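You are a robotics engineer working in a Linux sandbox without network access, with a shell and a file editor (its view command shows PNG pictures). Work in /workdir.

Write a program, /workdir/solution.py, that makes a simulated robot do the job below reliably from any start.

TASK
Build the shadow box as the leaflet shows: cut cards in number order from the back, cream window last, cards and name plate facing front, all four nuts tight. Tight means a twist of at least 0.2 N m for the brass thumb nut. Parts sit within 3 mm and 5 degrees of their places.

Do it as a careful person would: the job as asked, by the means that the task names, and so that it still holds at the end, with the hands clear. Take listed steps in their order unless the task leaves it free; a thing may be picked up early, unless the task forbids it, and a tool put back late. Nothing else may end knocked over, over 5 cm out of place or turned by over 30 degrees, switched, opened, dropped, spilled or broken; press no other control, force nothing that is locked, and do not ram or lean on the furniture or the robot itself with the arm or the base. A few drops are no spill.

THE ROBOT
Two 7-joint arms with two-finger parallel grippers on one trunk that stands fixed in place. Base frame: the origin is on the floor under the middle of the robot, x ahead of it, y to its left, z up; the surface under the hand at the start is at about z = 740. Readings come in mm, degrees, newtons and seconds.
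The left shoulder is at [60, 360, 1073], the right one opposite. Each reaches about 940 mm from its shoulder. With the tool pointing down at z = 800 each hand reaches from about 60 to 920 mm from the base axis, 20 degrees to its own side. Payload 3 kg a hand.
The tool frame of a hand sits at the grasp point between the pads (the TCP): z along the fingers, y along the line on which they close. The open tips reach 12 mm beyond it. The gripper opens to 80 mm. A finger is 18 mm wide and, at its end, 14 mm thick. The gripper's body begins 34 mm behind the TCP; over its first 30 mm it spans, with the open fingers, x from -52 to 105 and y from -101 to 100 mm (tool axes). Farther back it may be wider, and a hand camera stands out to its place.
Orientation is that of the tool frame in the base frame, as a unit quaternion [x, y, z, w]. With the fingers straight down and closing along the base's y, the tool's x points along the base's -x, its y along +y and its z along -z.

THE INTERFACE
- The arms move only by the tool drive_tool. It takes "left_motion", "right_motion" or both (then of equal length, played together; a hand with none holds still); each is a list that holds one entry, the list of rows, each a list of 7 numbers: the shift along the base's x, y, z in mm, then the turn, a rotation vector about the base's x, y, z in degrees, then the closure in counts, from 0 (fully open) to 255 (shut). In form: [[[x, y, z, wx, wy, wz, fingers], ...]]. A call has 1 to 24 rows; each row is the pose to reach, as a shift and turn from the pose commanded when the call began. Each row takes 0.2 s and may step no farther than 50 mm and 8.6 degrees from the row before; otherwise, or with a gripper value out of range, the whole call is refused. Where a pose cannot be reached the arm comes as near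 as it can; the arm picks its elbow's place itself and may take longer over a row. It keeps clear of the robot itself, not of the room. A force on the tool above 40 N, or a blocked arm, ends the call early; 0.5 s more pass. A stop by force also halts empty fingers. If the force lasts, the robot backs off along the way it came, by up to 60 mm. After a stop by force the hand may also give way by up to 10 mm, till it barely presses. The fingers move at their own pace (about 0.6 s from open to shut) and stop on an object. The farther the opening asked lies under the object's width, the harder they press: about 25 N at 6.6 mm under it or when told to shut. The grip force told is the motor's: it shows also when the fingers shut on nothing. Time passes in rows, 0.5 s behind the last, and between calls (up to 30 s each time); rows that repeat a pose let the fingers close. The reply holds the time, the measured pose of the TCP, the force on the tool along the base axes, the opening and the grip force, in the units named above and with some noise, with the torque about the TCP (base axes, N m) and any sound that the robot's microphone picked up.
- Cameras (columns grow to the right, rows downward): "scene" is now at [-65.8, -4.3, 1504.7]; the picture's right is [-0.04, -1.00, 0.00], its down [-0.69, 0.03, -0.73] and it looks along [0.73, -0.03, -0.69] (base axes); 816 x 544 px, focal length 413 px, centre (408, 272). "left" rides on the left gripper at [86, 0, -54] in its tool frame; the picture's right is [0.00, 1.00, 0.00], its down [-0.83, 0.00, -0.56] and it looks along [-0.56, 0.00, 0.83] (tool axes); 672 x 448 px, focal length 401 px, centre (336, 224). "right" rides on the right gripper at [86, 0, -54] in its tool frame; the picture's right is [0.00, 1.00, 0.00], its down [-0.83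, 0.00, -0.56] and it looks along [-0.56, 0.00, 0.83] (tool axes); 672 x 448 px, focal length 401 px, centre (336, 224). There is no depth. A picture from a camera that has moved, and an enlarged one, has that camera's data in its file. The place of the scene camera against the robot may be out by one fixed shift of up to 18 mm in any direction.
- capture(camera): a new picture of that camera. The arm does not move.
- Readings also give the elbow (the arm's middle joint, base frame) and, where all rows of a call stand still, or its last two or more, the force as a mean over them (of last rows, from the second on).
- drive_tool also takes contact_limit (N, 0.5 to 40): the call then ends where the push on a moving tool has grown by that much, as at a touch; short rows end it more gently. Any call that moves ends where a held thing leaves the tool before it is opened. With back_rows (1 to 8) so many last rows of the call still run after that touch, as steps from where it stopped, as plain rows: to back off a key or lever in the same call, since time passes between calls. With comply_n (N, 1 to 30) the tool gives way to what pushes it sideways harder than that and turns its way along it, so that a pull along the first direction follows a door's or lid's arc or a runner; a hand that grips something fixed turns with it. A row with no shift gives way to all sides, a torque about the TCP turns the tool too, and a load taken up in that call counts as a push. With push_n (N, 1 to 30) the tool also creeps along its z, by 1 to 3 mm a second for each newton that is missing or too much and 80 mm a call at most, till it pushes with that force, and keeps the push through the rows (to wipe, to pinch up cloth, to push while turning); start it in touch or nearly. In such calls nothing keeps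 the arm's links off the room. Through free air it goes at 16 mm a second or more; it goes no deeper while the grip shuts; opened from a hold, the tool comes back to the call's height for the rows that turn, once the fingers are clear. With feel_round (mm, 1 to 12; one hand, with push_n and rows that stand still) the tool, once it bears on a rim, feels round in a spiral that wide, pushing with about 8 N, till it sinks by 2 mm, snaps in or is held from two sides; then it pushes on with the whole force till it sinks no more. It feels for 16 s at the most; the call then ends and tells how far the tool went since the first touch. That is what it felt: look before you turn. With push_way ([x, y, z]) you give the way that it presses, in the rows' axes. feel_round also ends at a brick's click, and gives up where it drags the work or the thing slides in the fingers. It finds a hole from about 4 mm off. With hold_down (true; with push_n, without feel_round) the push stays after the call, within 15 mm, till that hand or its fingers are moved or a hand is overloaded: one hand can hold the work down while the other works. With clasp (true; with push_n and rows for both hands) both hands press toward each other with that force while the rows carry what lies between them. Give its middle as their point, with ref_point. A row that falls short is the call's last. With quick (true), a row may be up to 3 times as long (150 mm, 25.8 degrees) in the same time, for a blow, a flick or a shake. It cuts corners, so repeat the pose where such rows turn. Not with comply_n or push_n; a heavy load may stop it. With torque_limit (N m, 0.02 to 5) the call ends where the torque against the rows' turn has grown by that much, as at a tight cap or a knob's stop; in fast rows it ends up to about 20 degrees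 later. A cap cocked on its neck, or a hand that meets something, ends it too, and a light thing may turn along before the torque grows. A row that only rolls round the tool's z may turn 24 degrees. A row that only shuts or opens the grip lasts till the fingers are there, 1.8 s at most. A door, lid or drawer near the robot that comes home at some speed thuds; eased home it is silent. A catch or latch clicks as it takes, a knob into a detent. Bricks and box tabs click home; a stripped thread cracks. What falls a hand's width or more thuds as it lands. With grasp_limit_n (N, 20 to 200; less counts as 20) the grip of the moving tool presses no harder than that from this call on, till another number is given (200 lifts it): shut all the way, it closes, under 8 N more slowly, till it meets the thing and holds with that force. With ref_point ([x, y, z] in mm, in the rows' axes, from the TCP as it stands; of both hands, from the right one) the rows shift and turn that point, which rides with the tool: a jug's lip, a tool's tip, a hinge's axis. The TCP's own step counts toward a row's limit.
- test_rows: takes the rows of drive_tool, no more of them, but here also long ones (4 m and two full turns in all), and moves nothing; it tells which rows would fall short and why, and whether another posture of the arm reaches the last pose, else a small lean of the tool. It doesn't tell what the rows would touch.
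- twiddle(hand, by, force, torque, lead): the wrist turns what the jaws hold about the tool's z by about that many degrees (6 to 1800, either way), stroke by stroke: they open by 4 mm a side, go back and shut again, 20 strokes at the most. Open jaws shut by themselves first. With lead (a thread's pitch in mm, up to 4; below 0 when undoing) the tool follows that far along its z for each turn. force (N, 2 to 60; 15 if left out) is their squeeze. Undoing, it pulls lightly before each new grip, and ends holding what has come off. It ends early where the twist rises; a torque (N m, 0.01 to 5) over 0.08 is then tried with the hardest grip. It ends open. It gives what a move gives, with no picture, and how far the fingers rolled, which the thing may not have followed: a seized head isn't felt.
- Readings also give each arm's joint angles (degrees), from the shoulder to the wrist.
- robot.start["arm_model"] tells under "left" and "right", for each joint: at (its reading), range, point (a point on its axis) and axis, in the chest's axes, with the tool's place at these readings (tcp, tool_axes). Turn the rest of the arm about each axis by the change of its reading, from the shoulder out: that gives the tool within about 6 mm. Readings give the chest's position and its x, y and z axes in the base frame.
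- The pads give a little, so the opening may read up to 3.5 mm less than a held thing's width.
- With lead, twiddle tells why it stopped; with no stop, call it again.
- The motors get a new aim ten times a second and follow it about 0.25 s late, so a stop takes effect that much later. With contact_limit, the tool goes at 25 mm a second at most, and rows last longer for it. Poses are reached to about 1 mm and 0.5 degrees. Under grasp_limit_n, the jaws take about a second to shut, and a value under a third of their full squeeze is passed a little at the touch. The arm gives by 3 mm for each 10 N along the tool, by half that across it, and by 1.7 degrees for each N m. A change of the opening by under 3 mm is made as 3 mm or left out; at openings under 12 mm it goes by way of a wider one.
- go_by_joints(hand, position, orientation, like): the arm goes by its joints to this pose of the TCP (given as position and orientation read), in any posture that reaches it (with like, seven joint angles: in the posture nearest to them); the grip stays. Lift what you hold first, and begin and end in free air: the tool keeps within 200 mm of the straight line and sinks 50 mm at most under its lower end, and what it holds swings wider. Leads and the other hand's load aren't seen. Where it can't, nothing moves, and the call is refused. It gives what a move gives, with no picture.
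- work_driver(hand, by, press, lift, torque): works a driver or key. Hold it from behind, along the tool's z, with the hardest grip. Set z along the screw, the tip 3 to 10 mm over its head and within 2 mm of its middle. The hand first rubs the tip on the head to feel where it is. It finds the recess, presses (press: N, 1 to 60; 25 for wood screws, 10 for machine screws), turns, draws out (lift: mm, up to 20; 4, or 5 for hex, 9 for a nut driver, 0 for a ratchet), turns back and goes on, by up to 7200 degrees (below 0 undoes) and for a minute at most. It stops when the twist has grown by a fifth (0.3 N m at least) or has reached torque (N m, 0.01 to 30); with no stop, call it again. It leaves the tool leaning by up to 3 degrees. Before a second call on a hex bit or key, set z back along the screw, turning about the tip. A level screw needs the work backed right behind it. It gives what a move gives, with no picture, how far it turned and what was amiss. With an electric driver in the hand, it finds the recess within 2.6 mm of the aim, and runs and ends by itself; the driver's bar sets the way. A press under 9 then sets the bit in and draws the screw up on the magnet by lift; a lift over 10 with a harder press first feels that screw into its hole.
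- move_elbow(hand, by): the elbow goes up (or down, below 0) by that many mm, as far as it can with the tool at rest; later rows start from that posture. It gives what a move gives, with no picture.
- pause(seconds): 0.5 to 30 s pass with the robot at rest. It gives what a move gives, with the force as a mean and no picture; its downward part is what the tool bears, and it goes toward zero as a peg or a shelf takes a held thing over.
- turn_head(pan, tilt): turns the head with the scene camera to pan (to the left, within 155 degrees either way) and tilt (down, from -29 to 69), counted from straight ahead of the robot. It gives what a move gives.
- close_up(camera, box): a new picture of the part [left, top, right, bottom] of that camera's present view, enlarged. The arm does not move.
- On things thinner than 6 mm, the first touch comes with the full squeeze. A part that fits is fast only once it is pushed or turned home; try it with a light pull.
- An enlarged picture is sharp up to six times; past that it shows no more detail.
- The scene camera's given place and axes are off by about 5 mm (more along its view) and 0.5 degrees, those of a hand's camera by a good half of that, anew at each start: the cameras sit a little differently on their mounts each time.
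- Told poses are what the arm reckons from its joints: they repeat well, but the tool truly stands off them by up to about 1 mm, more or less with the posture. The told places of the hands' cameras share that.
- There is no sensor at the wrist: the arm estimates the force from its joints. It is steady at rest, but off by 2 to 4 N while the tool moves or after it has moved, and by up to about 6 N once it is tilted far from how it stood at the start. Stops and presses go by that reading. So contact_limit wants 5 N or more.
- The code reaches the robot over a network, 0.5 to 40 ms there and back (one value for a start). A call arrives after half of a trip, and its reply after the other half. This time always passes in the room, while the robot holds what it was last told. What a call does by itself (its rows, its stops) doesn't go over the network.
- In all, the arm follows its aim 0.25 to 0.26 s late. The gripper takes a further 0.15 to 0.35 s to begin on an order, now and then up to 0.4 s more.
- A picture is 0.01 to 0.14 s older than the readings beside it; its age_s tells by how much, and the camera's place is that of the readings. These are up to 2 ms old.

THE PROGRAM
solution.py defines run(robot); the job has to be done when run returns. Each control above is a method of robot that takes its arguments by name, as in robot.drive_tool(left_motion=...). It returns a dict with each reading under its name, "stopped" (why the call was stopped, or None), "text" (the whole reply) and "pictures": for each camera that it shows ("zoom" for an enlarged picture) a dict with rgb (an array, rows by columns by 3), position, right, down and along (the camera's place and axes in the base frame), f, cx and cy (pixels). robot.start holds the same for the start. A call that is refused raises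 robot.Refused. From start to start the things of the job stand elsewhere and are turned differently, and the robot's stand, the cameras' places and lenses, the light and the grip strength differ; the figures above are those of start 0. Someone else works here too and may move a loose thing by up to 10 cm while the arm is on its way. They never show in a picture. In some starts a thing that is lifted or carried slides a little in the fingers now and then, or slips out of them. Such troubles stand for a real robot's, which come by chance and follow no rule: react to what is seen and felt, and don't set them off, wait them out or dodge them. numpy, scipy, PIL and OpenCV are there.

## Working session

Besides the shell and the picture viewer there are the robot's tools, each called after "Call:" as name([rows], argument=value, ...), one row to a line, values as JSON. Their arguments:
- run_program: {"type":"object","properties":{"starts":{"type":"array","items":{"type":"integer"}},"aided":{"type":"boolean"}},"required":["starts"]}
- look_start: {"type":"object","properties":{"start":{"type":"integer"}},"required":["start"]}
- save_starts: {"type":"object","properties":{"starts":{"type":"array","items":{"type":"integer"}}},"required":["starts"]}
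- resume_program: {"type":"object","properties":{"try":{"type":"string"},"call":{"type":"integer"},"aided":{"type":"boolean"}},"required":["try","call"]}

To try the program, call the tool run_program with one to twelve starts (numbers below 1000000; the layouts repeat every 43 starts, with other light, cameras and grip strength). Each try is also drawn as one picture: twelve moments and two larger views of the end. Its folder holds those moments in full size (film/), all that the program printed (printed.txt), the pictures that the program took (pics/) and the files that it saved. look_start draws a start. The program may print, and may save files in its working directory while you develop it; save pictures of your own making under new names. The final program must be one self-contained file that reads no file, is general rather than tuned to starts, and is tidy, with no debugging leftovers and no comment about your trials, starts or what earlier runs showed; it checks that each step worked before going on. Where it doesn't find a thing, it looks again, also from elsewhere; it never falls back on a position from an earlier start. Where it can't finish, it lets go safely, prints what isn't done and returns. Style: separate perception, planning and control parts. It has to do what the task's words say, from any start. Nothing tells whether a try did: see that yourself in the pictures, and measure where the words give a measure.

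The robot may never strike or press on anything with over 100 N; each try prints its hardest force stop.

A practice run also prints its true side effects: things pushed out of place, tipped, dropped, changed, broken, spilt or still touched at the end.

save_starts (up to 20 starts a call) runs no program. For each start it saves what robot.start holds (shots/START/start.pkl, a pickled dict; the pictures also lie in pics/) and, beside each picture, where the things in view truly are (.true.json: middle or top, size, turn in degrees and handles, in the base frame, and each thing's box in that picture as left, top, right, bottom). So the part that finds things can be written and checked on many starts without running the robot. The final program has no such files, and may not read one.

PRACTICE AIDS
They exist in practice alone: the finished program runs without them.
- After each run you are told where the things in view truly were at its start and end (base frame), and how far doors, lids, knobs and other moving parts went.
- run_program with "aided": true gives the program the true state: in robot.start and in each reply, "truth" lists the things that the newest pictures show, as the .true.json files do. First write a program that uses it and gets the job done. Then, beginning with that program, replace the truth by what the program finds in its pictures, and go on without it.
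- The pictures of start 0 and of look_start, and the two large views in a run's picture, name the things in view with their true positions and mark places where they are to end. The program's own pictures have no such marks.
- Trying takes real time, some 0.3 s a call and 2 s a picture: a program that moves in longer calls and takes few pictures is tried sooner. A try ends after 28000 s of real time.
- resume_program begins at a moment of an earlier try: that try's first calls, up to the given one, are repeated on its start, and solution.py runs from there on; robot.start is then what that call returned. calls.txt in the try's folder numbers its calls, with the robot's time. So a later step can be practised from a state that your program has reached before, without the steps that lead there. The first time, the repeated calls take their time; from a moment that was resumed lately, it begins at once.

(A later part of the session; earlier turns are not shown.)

```bash
cd /workdir && cat src/50_bench.py src/60_planning.py
```

```text
# ======================================================================================
# Perception, part 3: the cameras, and what is known about the bench
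# ======================================================================================

# How far a thing may be from where it is expected: x, y, z, roll, pitch, yaw.
ON_TABLE = (3.0, 3.0, 0.1, 0.02, 0.02, 2.0)
ANYWHERE = (30.0, 30.0, 0.05, 0.02, 0.02, 3.0)
SEATED = (0.6, 0.6, 0.4, 0.25, 0.25, 0.4)
LEANING = (0.3, 0.6, 0.1, 0.04, 2.0, 0.1)
ON_PEG = (1.2, 1.2, 0.5, 0.2, 0.2, 0.01)
JUST_PLACED = (0.6, 0.6, 1.5, 0.4, 0.4, 0.4)

SEEN, WELL_SEEN, CLEARLY_SEEN = 0.5, 0.65, 0.92


def on_table(pose):
    return twist(pose[0, 3], pose[1, 3], TABLE_Z, yaw=heading(pose))


class Thing(Body):
    """A body in a holder (the table, a fixture or a hand), within `play` of its `seat` there."""

    def __init__(self, name, shape, holder, seat, play):
        super().__init__(shape, None)
        self.name = name
        self.store = holder, seat, play
        self.lost = False
        self.put(holder, seat, play)

    def put(self, holder, seat, play):
        self.holder, self.seat, self.play = holder, seat, play
        self.relative = seat
        self.predict()

    def predict(self):
        self.expect(self.holder.pose @ self.seat, self.play)
        self.pose = self.holder.pose @ self.relative

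    def lose(self):
        """Notes that the thing has left its holder, somewhere near its last pose."""
        self.lost = True
        self.put(TABLE, inv(TABLE.pose) @ self.pose, self.play)

    def keep(self):
        """Takes the present pose as the newest measurement."""
        if self.play is ON_TABLE:
            self.put(TABLE, inv(TABLE.pose) @ on_table(self.pose), self.play)
        self.relative = inv(self.holder.pose) @ self.pose


class Cameras:
    """Takes pictures, and holds each camera's correction to its told pose."""

    def __init__(self, arms):
        self.arms = arms
        self.mounts = {hand.name: Body(None, np.eye(4), (4, 4, 4, 0.4, 0.4, 0.4))
                       for hand in arms.hands}
        self.mounts["scene"] = Body(None, np.eye(4), (15, 15, 15, 0.6, 0.6, 0.6))
        self.wide = None
        self.on_hand = {}

    def _view(self, picture, camera):
        return View(picture, self.mounts[camera], (0.4, 0.4, 0.4, 0.04, 0.04, 0.04),
                    [block for hand in self.arms.hands for block in hand.blocks()])

    def _capture(self, camera):
        return self._view(self.arms.call("capture", camera=camera)["pictures"][camera], camera)

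    def overview(self, pan, tilt):
        self.arms.call("turn_head", pan=pan, tilt=tilt)
        self.arms.call("pause", seconds=0.5)
        self.wide = self._capture("scene")
        return self.wide

    def capture(self, hand):
        """A hand camera's picture, with the camera's place reckoned from that of the fingers."""
        view = self._capture(hand.name)
        on_hand = self.on_hand.setdefault(hand, inv(hand.pose) @ view.told)
        view.told[:3, 3] += hand.pose[:3, 3] - (view.told @ inv(on_hand))[:3, 3]
        return view

    def sight_pads(self, hand, views):
        """Pairs the views, set in the tool frame, with the open pads, and lines the camera up."""
        pads = Body(pads_shape(), np.eye(4))
        views = [copy.copy(view) for view in views]
        for view in views:
            view.told, view.sway, view.blocks = self.on_hand[hand], Body(None, np.eye(4)), []
        seen = Body(pads.shape, pads.pose)
        snap(views, seen, (9, 7, 9, 0, 0, 0), 0.8)
        view.mount.pose = inv(view.told) @ inv(seen.pose) @ view.pose
        return [(view, pads) for view in views]

    def zoom(self, points, margin=4.0):
        """The head camera's picture of just these points."""
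        size = np.array(self.wide.image.shape[1::-1], float)
        pixels = self.wide.project(points)
        low, high = pixels.min(axis=0) - margin, pixels.max(axis=0) + margin
        extent = size * np.clip(((high - low) / size).max(), 1 / 6, 1)
        corner = np.clip((low + high - extent) / 2, 0, size - extent)
        box = [int(round(value)) for value in (*corner, *(corner + extent))]
        reply = self.arms.call("close_up", camera="scene", box=box)
        return self._view(reply["pictures"]["zoom"], "scene")


class Bench:
    """The three fixtures and the parts, each with its holder."""

    def __init__(self):
        self.base = Thing("base", base_shape(), TABLE, np.eye(4), ON_TABLE)
        self.rack = Thing("rack", rack_shape(), TABLE, np.eye(4), ON_TABLE)
        self.tray = Thing("tray", tray_shape(), TABLE, np.eye(4), ON_TABLE)
        self.fixtures = [self.base, self.rack, self.tray]
        self.sides = [Thing("left side", side_shape(), self.rack, RACK_SIDE, SEATED),
                      Thing("right side", side_shape(), self.tray, TRAY_SIDE, SEATED)]
        self.cards = [Thing(name, card_shape(tab), self.rack, slot, LEANING)
                      for (name, tab, _), slot in zip(CARDS, RACK_SLOTS)]
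        self.name_plate = Thing("name plate", name_shape(), self.tray, TRAY_NAME, LEANING)
        self.top_plate = Thing("top plate", plate_shape(), self.tray, TRAY_PLATE, SEATED)
        self.nuts = [Thing(f"nut {i + 1}", nut_shape(), self.tray, seat, ON_PEG)
                     for i, seat in enumerate(TRAY_NUTS)]
        self.parts = self.sides + self.cards + [self.name_plate, self.top_plate] + self.nuts
        self.things = self.fixtures + self.parts

    def predict(self):
        for thing in self.things:
            thing.predict()

    def place(self, fixture, pose):
        fixture.put(TABLE, inv(TABLE.pose) @ pose, ON_TABLE)
        self.predict()

    def load(self, fixture):
        return [part for part in self.parts if part.holder is fixture]

    def assembly(self, fixture):
        """A fixture with its load as one body, and all the other things."""
        shape = Shape().include(fixture.shape, np.eye(4))
        load = self.load(fixture)
        for part in load:
            shape.include(part.shape, part.relative)
        others = [thing for thing in self.things if thing is not fixture and thing not in load]
        return Body(shape, fixture.pose, ON_TABLE), others

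    def outline(self, *things):
        return np.vstack([apply(thing.pose, thing.shape.points) for thing in things])

    def track(self, fixture, views, reach=9.0, turn=3.0):
        """Looks for a fixture within `reach` mm and `turn` degrees; gives how well it fits."""
        self.predict()
        body, others = self.assembly(fixture)
        sways, reaches = [view.sway for view in views], (2, 1.2, 0.7, 0.5)
        for step in (6.0, 1.5):
            if reach > 2 * step:
                snap(views, body, (reach, reach, 0, 0, 0, turn), step, others)
                reach, turn = 1.5 * step, 0.5 * step
        share, = fit(views, [body.expect(body.pose, ON_TABLE)], others, sways, reaches)
        if share >= SEEN:
            self.place(fixture, on_table(body.pose))
        return share

    def measure(self, things, views, mounts=(), known=()):
        """Refines the things' poses together; gives how well each one fits."""
        self.predict()
        unknowns = [view.sway for view in views] + list(mounts)
        for _ in range(3):
            shares = fit(views, things, self.things, unknowns, known=known)
            moved = [self._second_look(thing, views, share) for thing, share in zip(things, shares)
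                     if share < CLEARLY_SEEN and thing in self.parts]
            if not any(moved):
                break
        for thing, share in zip(things, shares):
            if share >= SEEN:
                thing.keep()
        self.predict()
        return shares

    def _second_look(self, part, views, share):
        """Searches all of a part's play for a pose that fits clearly better; tells if it found one."""
        other = Body(part.shape, part.expected)
        scene = [thing for thing in self.things if thing is not part]
        snap(views, other, [3 * play if play >= 1 else 0 for play in part.play], 1.0, scene)
        better, = fit(views, [other.expect(other.pose, part.play)], scene, (), (1.5, 0.9, 0.6, 0.5))
        if better > share + 0.04:
            part.pose = other.pose
        return part.pose is other.pose

    def search_seat(self, part, views, seat, height):
        """Looks for a part anywhere on its way down into a seat; gives how well it fits."""
        others = [thing for thing in self.things if thing is not part]
        body = Body(part.shape, self.base.pose @ seat @ twist(z=height / 2))
        snap(views, body, (1, 1, height / 2, 0, 0, 0), 1.0, others)
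        share, = fit(views, [body.expect(body.pose, (1, 1, 1.5, 2, 2, 1))], others)
        if share >= WELL_SEEN:
            part.put(self.base, inv(self.base.pose) @ body.pose, JUST_PLACED)
        return share

    def search_nut(self, nut, views, least=0.0):
        """Looks for a loose nut on the tray and on the mat round it; gives how well it fits."""
        others = [thing for thing in self.things if thing is not nut]
        taken = [other.pose[:3, 3] for other in self.nuts if other is not nut]
        found = []
        for holder, level in ((self.tray, TRAY_NUTS[0][2, 3]), (TABLE, MAT_TOP)):
            body = Body(nut.shape, twist(*nut.pose[:2, 3], TABLE_Z + level))
            snap(views, body, (120, 120, 0, 0, 0, 0), 1.5, (), taken)
            share, = fit(views, [body.expect(body.pose, ON_PEG)], others)
            found.append((share, holder, inv(holder.pose) @ body.pose))
        share, holder, seat = max(found, key=lambda entry: entry[0])
        if share >= max(SEEN, least + 0.04):
            nut.put(holder, seat, ON_PEG)
        return share

    def discover(self, cameras, wide):
        """Finds the fixtures and sorts out the cards, in the head camera's own frame."""
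        table = TableMap(wide)
        self.place(self.tray, table.find("tray", range(-40, 41, 4)))
        self.place(self.base, table.find("base", range(-90, 90, 4)))
        self.place(self.rack, table.find("rack", range(-40, 41, 4)))
        views = [cameras.zoom(self.outline(fixture, *self.load(fixture)), 10)
                 for fixture in self.fixtures]
        rough = (4, 4, 15, 0.5, 0.5, 2)
        for fixture, view in zip(self.fixtures, views):
            starts = [fixture.pose]
            if fixture is self.base:
                starts.append(fixture.pose @ twist(-16, yaw=180))
            found = []
            for start in starts:
                self.place(fixture, start)
                body, others = self.assembly(fixture)
                snap([view], body, (21, 21, 18, 0, 0, 6), 3.0, others)
                share, = fit([view], [body.expect(body.pose, rough)], others, (), (4, 2.5, 1.5, 0.8))
                found.append((share, body.pose))
            self.place(fixture, max(found, key=lambda entry: entry[0])[1])
        slots = identify_cards(views[1:], self.rack, table.balance)
        for card, slot in zip(self.cards, slots):
            card.store = self.rack, RACK_SLOTS[slot], LEANING
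            card.put(*card.store)
        return views

    def calibrate(self, head_views, hand_views, pads):
        """Fits the cameras' mounts and the fixtures together; gives the worst view's fit."""
        bodies = [self.assembly(fixture)[0] for fixture in self.fixtures]
        for body in bodies:
            body.expected, body.slack = on_table(body.pose), np.array(ANYWHERE)
        fit(head_views, bodies, (), [head_views[0].mount])
        layout = Shape()
        for body in bodies:
            layout.include(body.shape, inv(bodies[0].pose) @ body.pose)
        for view in hand_views:
            seen = Body(layout, bodies[0].pose)
            snap([view], seen, (39, 39, 6, 0, 0, 0), 3.0)
            fit([view], [seen.expect(seen.pose, (3, 3, 3, 0.6, 0.6, 0.6))], reaches=(3, 2, 1.2, 0.8))
            view.sway.pose = inv(view.told) @ bodies[0].pose @ inv(seen.pose) @ view.pose
        views = head_views + hand_views
        mounts = list({id(view.mount): view.mount for view in views}.values())
        fit(views, bodies, (), mounts + [view.sway for view in hand_views],
            (2, 1.5, 1, 0.7, 0.5), pads)
        for fixture, body in zip(self.fixtures, bodies):
            self.place(fixture, on_table(body.pose))
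        self.measure(self.things, views, mounts, pads)
        return min(matched_share([Outline(view, thing, self.things).search(1.0)
                                  for thing in self.things]) for view in views)


# ======================================================================================
# Planning: grasps, reach and the way of the base
# ======================================================================================

DOWN = twist(pitch=180)
WRIST_BACK, WRIST_OFFSET, ARM_LENGTH = 207.0, 88.0, 710.0
CLEAR_Z = TABLE_Z + ROD_TOP + 22.0
HAND_CLEAR_Z = CLEAR_Z + 25.0
LOOK_HEIGHT = 45.0
FINGER_THICKNESS = 14.0
THREAD_PITCH = 1.0
THREAD_LENGTH = 6.0


def tool(x=0.0, y=0.0, z=0.0, yaw=0.0, lean=0.0):
    """Fingers down; at yaw 0 the camera faces the robot, and `lean` tips the wrist that way."""
    return twist(x, y, z, yaw=yaw) @ twist(pitch=-lean) @ DOWN


def stretch(hand, pose):
    """The distance from shoulder to wrist that a pose needs."""
    way = apply(pose, (0, 0, -WRIST_BACK)) - hand.shoulder
    along = way @ pose[:3, 2]
    return math.hypot(along, norm(way - along * pose[:3, 2]) - WRIST_OFFSET)


def reachable(hand, *poses):
    return all(stretch(hand, pose) <= ARM_LENGTH for pose in poses)


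def clearance(pose, opening, points):
    """How far the nearest of the points is from the gripper in this pose."""
    local = apply(inv(pose), points)
    return min(np.maximum(low - local, local - high).max(axis=1).min()
               for _, (low, high) in gripper_shape(opening).blocks)


@dataclass
class Step:
    """How one part gets from where it is kept to its seat on the base."""

    part: Thing
    seat: np.ndarray
    grasps: list        # (hand, the hand's pose on the part), the best first
    opening: float      # of the fingers round the part
    width: float        # of the part between the pads
    entry: float        # height over the seat at which the part engages
    leads: list         # the points of the part that engage
    play: tuple         # how far the part may be off in the fingers
    retreat: tuple = (-40.0, 0.0)
    standoff: float = 0.0
    on_rods = False
    threaded = False
    seating_force = 10.0
    slack = 2.0         # how far short of its way's end a part may stop
    tolerance = 1.6     # height over the seat that still counts as home
    look_back = 0.0     # how far in front of the part the hand's camera looks at it

    def __post_init__(self):
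        self.hand = self.grasps[0][0]

    def gate(self, pose):
        """Where the part passes on its way out of storage: above everything, nearer the robot."""
        return raised(upright(pose) @ twist(*self.retreat), CLEAR_Z)

    def pick_poses(self, pose, grasp):
        level = upright(pose)
        return [level @ grasp, level @ twist(-self.look_back, 0, LOOK_HEIGHT) @ grasp,
                self.gate(pose) @ grasp]

    def place_poses(self, base, grasp):
        seat = base @ self.seat
        return [seat @ grasp, raised(shifted(seat, z=self.entry + 10), CLEAR_Z) @ grasp]

    def choose_grasp(self, bench):
        """The best grasp that reaches both the part and its seat, or None."""
        for hand, grasp in self.grasps:
            if reachable(hand, *self.pick_poses(self.part.pose, grasp),
                         *self.place_poses(bench.base.pose, grasp)):
                return hand, grasp
        return None

    def target(self, bench):
        """The pose that the part is to end in."""
        return bench.base.pose @ self.seat

    def holds(self, opening):
        return self.width - 4 < opening < self.width + 2

    def neighbours(self, bench):
        """The parts that the fingers have to get past."""
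        return []

    def centred(self, grasp):
        """The grasp on the part as it leans, but with the hand untilted."""
        pose = upright(self.part.pose) @ grasp
        pose[:3, 3] = (self.part.pose @ grasp)[:3, 3]
        return pose

    def approach(self, bench, grasp):
        """The pose in which the open fingers come down on the part."""
        return self.centred(grasp)

    def nudge(self, bench, grasp, room):
        return None

    def in_place(self):
        """Whether the points that engage are where they belong."""
        miss = apply(self.part.relative, self.leads) - apply(self.seat, self.leads)
        return norm(miss[:, :2], axis=1).max() < 2.5 and miss[:, 2].max() < self.tolerance

    def way_in(self, target):
        """The part's poses from just over its seat's mouth until it is engaged, and then home."""
        return [shifted(target, z=self.entry + 3), shifted(target, z=self.entry - 5), target]


class RodStep(Step):
    """A stiff part that slides down the rods."""

    on_rods = True


class NutStep(Step):
    threaded = True
    seating_force = 5.0
    slack = 3.5
    tolerance = 0.9

    def choose_grasp(self, bench):
        """A nut is round, so it counts as turned the way that leaves the gripper most room."""
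        nut, (_, grasp) = self.part, self.grasps[0]
        others = bench.outline(*[thing for thing in bench.things if thing is not nut])
        others = others[others[:, 2] > nut.pose[2, 3] + 1]
        poses = [twist(*nut.pose[:3, 3], yaw=yaw) for yaw in sorted(range(-75, 91, 15), key=abs)]
        best = max(poses, key=lambda pose: min(clearance(pose @ grasp, self.opening, others), 2))
        nut.put(nut.holder, inv(nut.holder.pose) @ best, nut.play)
        return super().choose_grasp(bench)

    def way_in(self, target):
        return [shifted(target, z=height) for height in (self.entry + 3, self.entry + 1, THREAD_LENGTH - 2)]


class CardStep(Step):
    tolerance = 2.0
    look_back = 28.0

    def target(self, bench):
        """Midway between the sides, which have some play on their rods."""
        pose = super().target(bench)
        grooves = [apply(inv(pose) @ side.pose, (0, -9, SIDE_HEIGHT)) for side in bench.sides]
        return pose @ twist(y=np.mean(grooves, axis=0)[1])

    def neighbours(self, bench):
        return [card for card in bench.cards if card is not self.part
                and card.holder is self.part.holder and gap(card.pose, self.part.pose)[0] < 30]

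    def tops_beside(self, bench, pose):
        """Where other cards' tops cross the fingers' closing line, measured from this card."""
        points = apply(inv(pose), bench.outline(self.part, *self.neighbours(bench)))
        points = points[len(self.part.shape.points):]
        return points[(np.abs(points[:, 0]) < 12) & (points[:, 2] < 12), 1]

    def approach(self, bench, grasp):
        """Midway between this card's tab and the tops in line with it."""
        pose = self.centred(grasp)
        tops = self.tops_beside(bench, pose)
        play, outside = (self.opening - self.width) / 2, self.opening / 2 + FINGER_THICKNESS
        low = max([-play, *tops[tops < 0] + outside])
        high = min([play, *tops[tops > 0] - outside])
        return pose @ twist(y=(low + high) / 2)

    def nudge(self, bench, grasp, room):
        """A fingertip's stroke that tips the nearest card away, if it leaves less than `room`."""
        pose = self.centred(grasp)
        nearest = min(self.tops_beside(bench, pose), key=abs, default=np.inf)
        if abs(nearest) - self.width / 2 - FINGER_THICKNESS >= room:
            return None
        away = math.copysign(1, nearest)
        start = pose @ twist(y=nearest - away * (self.opening + FINGER_THICKNESS) / 2, z=-9)
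        return start, twist(y=9 * away)

    def way_in(self, target):
        """One corner goes in first and is set against its groove's bottom, which frees the other."""
        corner = twist(y=CARD_EDGE)
        return [target @ twist(0, shift, self.entry - depth) @ corner @ twist(roll=-tilt) @ inv(corner)
                for depth, shift, tilt in ((-4, -2, 2.5), (3, -2, 2.5), (3, 1, 2.5), (11, 1, 2.5),
                                           (15, 0, 0), (self.entry, 0, 0))]


def plan_steps(bench, left, right):
    """The leaflet's steps, in its order."""
    steps = []
    for side, seat, hands in zip(bench.sides, BOX_SIDES, ((left, right), (right, left))):
        grasps = [(hand, tool(0, SIDE_MIDDLE, SIDE_HEIGHT - 8, heading(seat), lean))
                  for lean in (0, 6) for hand in hands]
        steps.append(RodStep(side, seat, grasps, 44, 24, ROD_TOP - BASE_TOP,
                             [(62, 0, 0), (-62, 0, 0)], (3, 0.5, 3, 0.4, 2, 0.4),
                             (-50 * seat[0, 0], 0)))
    for card, seat, (_, tab, _) in zip(bench.cards, BOX_CARDS, CARDS):
        grasps = [(left, tool(0, tab or 0, CARD_SHOULDER + 14, -90))]
        steps.append(CardStep(card, seat, grasps, 12.5, CARD_THICKNESS, SIDE_HEIGHT,
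                              [(0, CARD_EDGE, 0), (0, -CARD_EDGE, 0)], (0.6, 3, 3, 2, 0.5, 0.5), (0, 40)))
    grasps = [(right, tool(-7.5, 0, NAME_HEIGHT + 3, 0, 24))]
    steps.append(Step(bench.name_plate, BOX_NAME, grasps, 80, 70, BASE_TOP - BOX_NAME[2, 3],
                      [(0, 35, 0), (0, -35, 0)], (2, 0.5, 2, 0.5, 4, 2), standoff=30))
    grasps = [(right, tool(0, 0, KNOB_TOP - 4, 0, lean)) for lean in (0, 6, 12, 18)]
    steps.append(RodStep(bench.top_plate, BOX_PLATE, grasps, 40, 22, ROD_TOP - BOX_PLATE[2, 3],
                         [(x, y, 0) for x, y in RODS], (1.5, 0.5, 1.5, 0.4, 1.5, 1)))
    for nut, seat in zip(bench.nuts, BOX_NUTS):
        grasps = [(right, tool(0, 0, NUT_HEIGHT + 2.5, 90))]
        steps.append(NutStep(nut, seat, grasps, 38, 25, ROD_TOP - seat[2, 3], [(0, 0, 0)],
                             (0.5, 2, 1.5, 2, 0.3, 0.01), (0, 0)))
    return steps


def towing_distance(rack, steps):
    """How far the rack has to come forward for every card in it to be within reach."""
    for distance in range(0, 150, 5):
        shift = rack.pose @ twist(-distance) @ inv(rack.pose)
        if all(reachable(hand, *step.pick_poses(shift @ step.part.pose, grasp))
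               for step in steps if step.part.holder is rack and step.part.name in CARD_NAMES
               for hand, grasp in step.grasps):
            break
    return distance


# The open fingers in the rack's empty pocket, to pull it, and before its front, to push it.
RACK_PULL = tool(-18.5, -117.3, 28.7, 90, 25)
RACK_PUSH = tool(-148.0, -22.0, 19.0)
RACK_PLAY = 6.0


def gap_mouth(bench):
    """The middle between the front corners of the rack and of the tray, which face each other."""
    corners = np.array([apply(bench.rack.pose, (-133, -137, 0)),
                        apply(bench.tray.pose, (-180, 109, 0))])
    return corners[:, 0].min(), corners[:, 1].mean()


def work_place(bench, steps):
    """Where the base is built up: facing the robot, in the gap, as far out as the hands reach."""
    front, middle = gap_mouth(bench)
    towing = towing_distance(bench.rack, steps)
    x = min(front - (towing + 85 if towing else 45), 560)
    while x > 440 and not all(
            any(reachable(hand, *step.place_poses(twist(x + 8, middle, TABLE_Z), grasp))
                for hand, grasp in step.grasps) for step in steps):
        x -= 10
    return twist(x, middle, TABLE_Z)


def base_route(bench, goal):
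    """Poses that take the base out of the gap, turn it where there is room, and end at `goal`."""
    pose, stops = bench.base.pose, []
    yaw = heading(pose)
    if abs(yaw) > 25:
        front, middle = gap_mouth(bench)
        turning_place = twist(min(front - 100, goal[0, 3]), middle, TABLE_Z)
        if gap(upright(pose), turning_place)[0] > 25:
            yaw = 90 * round(yaw / 90)
            stops.append(turning_place @ twist(yaw=yaw))
        stops += [turning_place @ twist(yaw=yaw * share) for share in (0.5, 0)]
    route = []
    for stop in stops + [goal]:
        distance, angle = gap(pose, stop)
        route += between(pose, stop, count=max(1, math.ceil(distance / 14), math.ceil(angle / 4)))
        pose = stop
    return route


def rod_grasps(left, right, route):
    """The two hands' poses on the base that carry it farthest, and how many poses that is."""
    best = {}, 0
    for rods in itertools.permutations(np.array(RODS), 2):
        yaw = math.degrees(math.atan2(*(rods[0] - rods[1])[::-1]))
        grasps = {left: tool(*rods[0], ROD_TOP - 10, yaw - 180, 15),
                  right: tool(*rods[1], ROD_TOP - 10, yaw, 15)}
        count = len(list(itertools.takewhile(
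            lambda pose: (pose @ grasps[left] - pose @ grasps[right])[1, 3] > 110
            and all(reachable(hand, pose @ grasp) for hand, grasp in grasps.items()), route)))
        if count > best[1]:
            best = grasps, count
    return best
```

```bash
cd /workdir && cat src/70_control.py src/80_job.py
```

```text
# ======================================================================================
# Control: moving the arms and the fingers
# ======================================================================================

ROW_LIMIT = 24
FAST, SLOW = 42.0, 15.0
FULL_OPENING = 80.0
SHUT = 255


class Setback(Exception):
    """Something went wrong that a new attempt may mend."""


class Hand(Body):
    """An arm's newest readings, and the pose (`aim`) and closure it was last told."""

    def __init__(self, name, start):
        super().__init__(Shape(), np.eye(4))
        self.name = name
        self.outward = 1.0 if name == "left" else -1.0
        self.shoulder = start["chest position"] + np.dot(start["arm_model"][name]["point"][0],
                                                         start["chest axes"])
        self.closure = 0
        self.read(start)
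        self.aim = self.pose

    def read(self, reply):
        if f"{self.name}_position" not in reply:
            return
        self.pose = twist(*reply[f"{self.name}_position"])
        self.pose[:3, :3] = Rotation.from_quat(reply[f"{self.name}_orientation"]).as_matrix()
        self.opening = reply[f"{self.name}_gripper_width"]
        self.force = np.array(reply[f"{self.name}_ft_force"])
        self.elbow = np.array(reply[f"{self.name}_elbow"])
        self.roll = reply[f"{self.name}_joint angles"][-1]

    def blocks(self):
        """Boxes round the gripper and the forearm."""
        shape = gripper_shape(self.opening)
        way = apply(self.pose, (0, 0, -207)) - self.elbow
        forearm = twist(*self.elbow)
        forearm[:3, :3] = Rotation.align_vectors([way], [(1, 0, 0)])[0].as_matrix()
        shape.include(Shape().solid((0, norm(way)), (-75, 75), (-75, 75)), inv(self.pose) @ forearm)
        return [(self.pose @ frame, bounds) for frame, bounds in shape.blocks]


class Arms:
    def __init__(self, robot):
        self.robot = robot
        self.hands = self.left, self.right = [Hand(name, robot.start) for name in ("left", "right")]

    def call(self, control, **arguments):
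        try:
            reply = getattr(self.robot, control)(**arguments)
        except self.robot.Refused as refusal:
            raise Setback(f"{control} was refused: {refusal}") from refusal
        for hand in self.hands:
            hand.read(reply)
        return reply

    def follow(self, paths, **options):
        """Drives hands along equally long lists of poses; gives why it stopped, or None."""
        for first in range(0, max(map(len, paths.values())), ROW_LIMIT):
            motions = {}
            for hand, path in paths.items():
                rows = [[*map(float, pose[:3, 3] - hand.aim[:3, 3]),
                         *map(float, untwist(pose @ inv(hand.aim))[3:]), hand.closure]
                        for pose in path[first:first + ROW_LIMIT]]
                motions[f"{hand.name}_motion"] = [rows]
            stopped = self.call("drive_tool", **motions, **options)["stopped"]
            for hand, path in paths.items():
                hand.aim = path[:first + ROW_LIMIT][-1]
                distance, angle = gap(hand.aim, hand.pose)
                if distance > 5 or angle > 2.5:
                    stopped = stopped or f"the {hand.name} hand fell short"
            if stopped:
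                for hand in paths:
                    hand.aim = hand.pose
                return stopped
        return None

    def move(self, hand, *poses, step=FAST):
        """A move through free air, by way of the given poses."""
        path, start = [], hand.aim
        for pose in poses:
            if max(gap(start, pose)) > 0.01:
                path += between(start, pose, step) + [pose]
            start = pose
        stopped = self.follow({hand: path or [start]})
        if stopped:
            raise Setback(stopped)

    def move_both(self, poses, step=FAST, **options):
        count = max(len(between(hand.aim, pose, step)) for hand, pose in poses.items())
        stopped = self.follow({hand: between(hand.aim, pose, count=count) + [pose]
                               for hand, pose in poses.items()}, **options)
        if stopped:
            raise Setback(stopped)

    def travel(self, hand, height, *poses):
        """Up to `height`, across to above the first pose, and on through the poses."""
        self.move(hand, raised(hand.aim, height), raised(poses[0], height), *poses)
        hand.aim = between(hand.aim, hand.pose, count=2)[0]

    def feel(self, hand, poses, force):
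        """A slow move down that ends at a lasting touch; gives the height that is left."""
        path = [pose for a, b in zip([hand.aim] + poses, poses) for pose in between(a, b, 5.0)]
        free, height = hand.force[2], np.inf
        while path and self.follow({hand: path}, contact_limit=force):
            if hand.force[2] - free > 0.6 * force or hand.pose[2, 3] > height - 1:
                break
            height = hand.pose[2, 3]
            path = [pose for pose in path if pose[2, 3] < height - 0.5]
        return hand.pose[2, 3] - poses[-1][2, 3]

    def feel_round(self, hand):
        """Presses down lightly in a small spiral, so that a part that has caught slips on."""
        still = [[[0, 0, 0, 0, 0, 0, hand.closure]] * 2]
        self.call("drive_tool", **{f"{hand.name}_motion": still}, push_n=10, feel_round=2)
        hand.aim = hand.pose

    def roll(self, hand, angle, **options):
        """Turns the hand clockwise about its own axis; gives why it stopped, or None."""
        count = math.ceil(abs(angle) / 20)
        for first in range(0, count, 8):
            path = [hand.aim @ twist(yaw=angle * (i + 1) / count)
                    for i in range(min(8, count - first))]
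            stopped = self.follow({hand: path}, **options)
            if stopped:
                return stopped
        return None

    def twiddle(self, hand, angle, opening):
        """Runs a nut down and leaves the fingers open; gives the turn made and why it stopped."""
        reply = self.call("twiddle", hand=hand.name, by=min(angle, 1800), lead=THREAD_PITCH,
                          torque=0.22)
        hand.aim = hand.pose
        self.set_opening(hand, opening)
        return abs(reply["fingers rolled"]), reply["stopped"]

    def set_opening(self, hand, opening):
        """The fingers go to this opening during the next move."""
        hand.closure = int(round(SHUT * (1 - opening / FULL_OPENING)))

    def grip(self, openings):
        """Opens or shuts the fingers, and waits until they are at rest."""
        for hand, opening in openings.items():
            self.set_opening(hand, opening)
        before = None
        for _ in range(4):
            self.follow({hand: [hand.aim] for hand in openings})
            now = np.array([hand.opening for hand in openings])
            if before is not None and np.abs(now - before).max() < 0.5:
                return
            before = now


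# ======================================================================================
# The job
# ======================================================================================

HEAD_AIMS = [(-8, 43), (-20, 40), (5, 46)]
ATTEMPTS = 5


class Builder:
    def __init__(self, robot):
        self.arms = Arms(robot)
        self.head_aims = itertools.cycle(HEAD_AIMS)
        self.start_afresh()

    def start_afresh(self):
        self.cameras = Cameras(self.arms)
        self.bench = Bench()
        self.steps = plan_steps(self.bench, *self.arms.hands)
        self.rack_place = None

    # ---- The whole job -------------------------------------------------------------

    def build(self):
        self.persist(self.survey)
        self.persist(self.bring_base)
        for step in self.steps:
            self.persist(self.install, step)
        self.persist(self.return_rack)
        self.persist(self.inspect)

    def persist(self, action, *arguments):
        for attempt in range(1, ATTEMPTS + 1):
            try:
                return action(*arguments)
            except Setback as setback:
                if attempt == ATTEMPTS:
                    raise
                print(f"Trying again: {setback}.")
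                self.back_off()

    def back_off(self):
        """Lifts the hands straight up; fingers that hold nothing open first."""
        arms = self.arms
        for hand in arms.hands:
            held = [step for step in self.steps if step.part.holder is hand]
            if held and not held[0].holds(hand.opening):
                held.pop().part.lose()
            if held:
                part = held[0].part
                part.predict()
                height = hand.aim[2, 3] + CLEAR_Z - part.pose[2, 3]
            else:
                height = HAND_CLEAR_Z
                if hand.closure == SHUT:
                    arms.grip({hand: min(hand.opening + 10, FULL_OPENING)})
            arms.follow({hand: between(hand.aim, raised(hand.aim, height), SLOW)})

    def park(self, *hands):
        for hand in hands:
            home = tool(380, 500 * hand.outward, 1000)
            if gap(hand.aim, home)[0] > 5:
                self.arms.travel(hand, HAND_CLEAR_Z, home)

    def make_way_for(self, hand):
        self.park(*[other for other in self.arms.hands if other is not hand])

    # ---- Looking -------------------------------------------------------------------

    def look_round(self, hand, spot, yaws):
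        """Pictures of a spot on the table from above, from several sides."""
        views = []
        for yaw in yaws:
            centre = twist(min(spot[0], 660), spot[1], 1000, yaw=-yaw * hand.outward)
            self.arms.move(hand, centre @ tool(-60))
            views.append(self.cameras.capture(hand))
        self.park(hand)
        return views

    def survey(self):
        """Finds the kit and lines the three cameras up with the arms."""
        self.start_afresh()
        arms, bench, cameras = self.arms, self.bench, self.cameras
        arms.grip({hand: FULL_OPENING for hand in arms.hands})
        self.park(*arms.hands)
        head_views = bench.discover(cameras, cameras.overview(*next(self.head_aims)))
        hand_views, pads = [], []
        for hand, spot in ((arms.left, apply(bench.rack.pose, (-60, -90, 0))),
                           (arms.right, apply(bench.tray.pose, (-100, 60, 0)))):
            hand_views += self.look_round(hand, spot, (-70, 0, 80, 160))
            pads += cameras.sight_pads(hand, hand_views[-4:])
        if bench.calibrate(head_views, hand_views, pads) < SEEN:
            raise Setback("the cameras do not agree on where the kit is")
        views = head_views + hand_views
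        for part, share in zip(bench.parts, bench.measure(bench.parts, views)):
            if part in bench.nuts and share < CLEARLY_SEEN:
                share = max(share, bench.search_nut(part, views, share))
            if share < SEEN:
                raise Setback(f"the {part.name} is not to be seen")
        self.rack_place = bench.rack.pose

    def find(self, fixture, views=()):
        """Brings a fixture's pose up to date, and searches for it if it has been moved."""
        bench = self.bench

        def seen_near(reach, turn):
            points = bench.outline(fixture, *bench.load(fixture))
            view = self.cameras.zoom(points, 0.5 * reach + 5)
            return bench.track(fixture, [view], reach, turn) >= SEEN

        if views and bench.track(fixture, views) >= SEEN or seen_near(9, 3):
            return
        self.park(*[hand for hand in self.arms.hands if not bench.load(hand)])
        if not (seen_near(9, 3) or seen_near(120, 40)):
            raise Setback(f"the {fixture.name} is not to be seen")
        raise Setback(f"the {fixture.name} had to be searched for")

    def sight(self, step, hand, things, margin=12.0):
        """Measures a part and the things round it, from the hand and from the head."""
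        bench = self.bench
        bench.predict()
        views = [self.cameras.zoom(bench.outline(step.part), margin), self.cameras.capture(hand)]
        fixture = next(thing for thing in things if thing in bench.fixtures)
        shares = bench.measure([step.part] + things, views)
        if shares[0] < SEEN or shares[1 + things.index(fixture)] < SEEN:
            self.find(fixture, views)
            shares = bench.measure([step.part] + things, views)
        return shares[0] >= SEEN

    def references(self):
        return [self.bench.base] + [side for side in self.bench.sides
                                    if side.holder is self.bench.base]

    def search(self, step):
        """Looks for a part that is not where it was thought to be."""
        bench, part, hand = self.bench, step.part, step.hand
        self.park(*self.arms.hands)
        spot = part.pose[:3, 3]
        views = [self.cameras.zoom([spot], 70)] + self.look_round(hand, spot, (0, 80))
        part.lost = False
        part.put(*part.store)
        if bench.measure([part], views)[0] >= WELL_SEEN:
            return
        if bench.search_seat(part, views, step.seat, step.entry) >= WELL_SEEN:
            return
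        part.put(TABLE, inv(TABLE.pose) @ twist(*spot), ON_PEG)
        if part in bench.nuts and bench.search_nut(part, views) >= SEEN:
            return
        part.lost = True
        raise Setback(f"the {part.name} is not to be found")

    # ---- Moving the base and the rack ----------------------------------------------

    def bring_base(self):
        """Drags the base by two of its rods to where both hands reach all of it."""
        arms, bench = self.arms, self.bench
        for _ in range(6):
            self.find(bench.base)
            goal = work_place(bench, self.steps)
            distance, angle = gap(bench.base.pose, goal)
            if distance < 10 and angle < 3:
                return
            route = [bench.base.pose] + base_route(bench, goal)
            grasps, count = rod_grasps(*arms.hands, route)
            if count < 2:
                raise Setback("the base's rods are out of reach")
            self.drag_base(grasps, route[:count])
        raise Setback("the base does not get to the work place")

    def drag_base(self, grasps, route):
        arms, base = self.arms, self.bench.base
        for hand in grasps:
            arms.set_opening(hand, 40)
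        arms.move_both({hand: shifted(base.pose @ grasp, z=70) for hand, grasp in grasps.items()})
        self.find(base, [self.cameras.capture(hand) for hand in grasps])
        if gap(base.pose, route[0])[0] > 4:
            return
        arms.move_both({hand: base.pose @ grasp for hand, grasp in grasps.items()}, SLOW)
        arms.grip({hand: 0 for hand in grasps})
        if all(2 < hand.opening < 8 for hand in grasps):
            arms.follow({hand: [pose @ grasp for pose in route] for hand, grasp in grasps.items()})
            self.bench.place(base, arms.left.pose @ inv(grasps[arms.left]))
        arms.grip({hand: 40 for hand in grasps})
        arms.move_both({hand: shifted(hand.aim, z=100) for hand in grasps})

    def shove_rack(self, hands, grasp, goal, slack):
        """Sets the open fingers against the rack and slides it to `goal`."""
        arms, bench, rack = self.arms, self.bench, self.bench.rack
        start, end = rack.pose, goal @ twist(slack) @ grasp
        hands = [hand for hand in hands if reachable(hand, shifted(start @ grasp, z=140), end)]
        if not hands:
            raise Setback("the rack is out of reach")
        hand = hands[0]
        self.make_way_for(hand)
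        arms.set_opening(hand, FULL_OPENING)
        arms.travel(hand, HAND_CLEAR_Z, shifted(start @ grasp, z=140))
        self.find(rack, [self.cameras.capture(hand)])
        if gap(rack.pose, start)[0] > 4:
            raise Setback("the rack has moved")
        arms.move(hand, shifted(rack.pose @ grasp, z=25), step=SLOW)
        if arms.feel(hand, [rack.pose @ grasp], 10) > 3:
            raise Setback("the fingers met something at the rack")
        arms.follow({hand: between(hand.aim, end, 6.0)})
        bench.place(rack, on_table(hand.pose @ inv(grasp) @ twist(-slack)))
        arms.move(hand, rack.pose @ twist(0.5 * slack) @ grasp)
        arms.move(hand, shifted(hand.aim, z=140), step=SLOW)
        self.park(hand)
        self.find(rack)

    def tow_rack(self):
        """Pulls the rack forward by its empty pocket, until all its cards are within reach."""
        arms, rack = self.arms, self.bench.rack
        distance = towing_distance(rack, self.steps)
        if distance:
            goal = twist(*apply(rack.pose, (-distance - 5, 0, 0)), yaw=2)
            self.shove_rack((arms.right, arms.left), RACK_PULL, goal, -RACK_PLAY)

    def return_rack(self):
        rack = self.bench.rack
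        self.find(rack)
        if self.towed and gap(rack.pose, self.rack_place)[0] > 15:
            self.shove_rack(self.arms.hands, RACK_PUSH, self.rack_place, RACK_PLAY)
            if gap(rack.pose, self.rack_place)[0] > 25:
                raise Setback("the rack is not back in its place")

    # ---- One part ------------------------------------------------------------------

    def install(self, step):
        """Takes a part into its seat, from wherever earlier attempts have left it."""
        part = step.part
        if part.lost:
            self.search(step)
        on_base = part.holder is self.bench.base
        if on_base and step.threaded:
            self.reach_for(step)
        elif on_base and step.in_place():
            return
        else:
            if part.holder is not step.hand:
                self.lift(step, self.reach_for(step))
            self.aim(step)
            self.insert(step)
        if step.threaded:
            self.screw_down(step)
        self.let_go(step)

    def reach_for(self, step):
        """Brings the open fingers round a part; gives the grasp."""
        arms, bench, part = self.arms, self.bench, step.part
        if step.choose_grasp(bench) is None and part in bench.cards:
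            self.towed = True
            self.tow_rack()
        choice = step.choose_grasp(bench)
        if choice is None:
            raise Setback(f"the {part.name} is out of reach")
        step.hand, grasp = hand, _ = choice
        self.make_way_for(hand)
        arms.set_opening(hand, step.opening)
        _, look, gate = step.pick_poses(part.pose, grasp)
        arms.travel(hand, HAND_CLEAR_Z, shifted(gate, z=HAND_CLEAR_Z - gate[2, 3]), look)
        fixture = bench.tray if part.holder is TABLE else part.holder
        if not self.sight(step, hand, [fixture] + step.neighbours(bench)):
            part.lost = True
            raise Setback(f"the {part.name} is not in its place")
        if self.make_room(step, grasp, 2.5):
            raise Setback(f"another card leaned against the {part.name}")
        approach = step.approach(bench, grasp)
        arms.move(hand, shifted(approach, z=22), step=SLOW)
        if arms.feel(hand, [approach], 8) > 2:
            self.make_room(step, grasp, 8.0)
            raise Setback(f"the fingers met something at the {part.name}")
        return grasp

    def make_room(self, step, grasp, room):
        """Tips a card that leans into the fingers' way aside; tells whether there was one."""
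        arms, hand = self.arms, step.hand
        stroke = step.nudge(self.bench, grasp, room)
        if stroke:
            start, shift = stroke
            arms.move(hand, raised(hand.aim, start[2, 3] + 10), shifted(start, z=10), step=SLOW)
            arms.feel(hand, [start], 5)
            arms.follow({hand: between(hand.aim, hand.aim @ shift, 3.0)}, push_n=5)
            hand.aim = hand.pose
        return bool(stroke)

    def lift(self, step, grasp):
        arms, part, hand = self.arms, step.part, step.hand
        level, _, gate = step.pick_poses(part.pose, grasp)
        arms.set_opening(hand, 0)
        arms.move(hand, step.centred(grasp))
        arms.grip({hand: 0})
        if not step.holds(hand.opening):
            arms.grip({hand: step.opening})
            raise Setback(f"the fingers missed the {part.name}")
        if part.holder is self.bench.base:
            gate = shifted(level, z=step.entry + 24)
        part.put(hand, inv(grasp), step.play)
        arms.move(hand, level, shifted(level, z=3), shifted(level, z=24), step=8)
        arms.move(hand, gate)

    def aim(self, step):
        """Holds the part over its seat, and measures both in the same pictures."""
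        arms, bench, part, hand = self.arms, self.bench, step.part, step.hand
        hover = shifted(step.target(bench), z=step.entry + 10)
        way_in = raised(hover @ twist(-step.standoff), CLEAR_Z)
        arms.travel(hand, 0, way_in @ inv(part.relative), hover @ inv(part.relative))
        if not step.holds(hand.opening):
            raise Setback(f"the {part.name} has left the fingers")
        bench.predict()
        leads = apply(step.target(bench), step.leads)
        points = np.vstack([bench.outline(part), leads + (0, 0, step.entry - 15)])
        views = [self.cameras.zoom(points), self.cameras.capture(hand)]
        self.find(bench.base, views)
        if bench.measure([part] + self.references(), views)[0] < SEEN:
            raise Setback(f"the {part.name} is not to be seen in the fingers")

    def insert(self, step):
        """Lowers the part into its seat; a nut, onto the start of its thread."""
        arms, part, hand = self.arms, step.part, step.hand
        target = step.target(self.bench)
        path = step.way_in(target)
        arms.move(hand, path[0] @ inv(part.relative), step=SLOW)
        part.predict()
        miss = (apply(path[0], step.leads) - apply(part.pose, step.leads)).mean(axis=0)
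        path = [shifted(pose, *np.round(miss[:2])) @ inv(part.relative) for pose in path]
        left = arms.feel(hand, path[:-1], 7)
        if left < 2 or step.on_rods:
            left = arms.feel(hand, path[-1:], step.seating_force)
        for _ in range(3):
            if left < 1.5 or not step.on_rods:
                break
            arms.feel_round(hand)
            left = arms.feel(hand, [shifted(hand.aim, z=path[-1][2, 3] - hand.aim[2, 3])], 10)
        if hand.pose[2, 3] - path[-1][2, 3] > step.slack:
            raise Setback(f"the {part.name} does not go in")

    def screw_down(self, step):
        """Runs the nut between the fingers down its rod, and tightens it."""
        arms, part, hand, base = self.arms, step.part, step.hand, self.bench.base
        part.predict()
        part.put(base, inv(base.pose) @ part.pose, JUST_PLACED)
        height = part.relative[2, 3] - step.seat[2, 3]
        lowest = (step.target(self.bench) @ step.grasps[0][1])[2, 3]
        turn, roll = 360 * (height / THREAD_PITCH + 0.8), hand.roll
        for _ in range(5):
            rolled, stopped = arms.twiddle(hand, turn, step.opening)
            arms.move(hand, raised(hand.aim, lowest))
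            turn -= rolled
            if stopped or turn < 30:
                break
        arms.roll(hand, roll - hand.roll)

    towed = False

    def let_go(self, step):
        """Opens the fingers, rises and checks that the part sits in its place."""
        arms, bench, part, hand = self.arms, self.bench, step.part, step.hand
        arms.grip({hand: step.opening})
        part.put(bench.base, step.seat, JUST_PLACED)
        arms.move(hand, shifted(hand.aim, z=LOOK_HEIGHT), step=SLOW)
        if not self.sight(step, hand, [thing for thing in self.references() if thing is not part], 4):
            part.lost = True
            raise Setback(f"the {part.name} is not in its seat")
        if not step.in_place():
            raise Setback(f"the {part.name} is not home")
        part.put(bench.base, part.relative, SEATED)

    def inspect(self):
        self.park(*self.arms.hands)
        self.find(self.bench.base)


def run(robot):
    builder = Builder(robot)
    try:
        builder.build()
    except Setback as setback:
        print(f"Not done: {setback}.")
```

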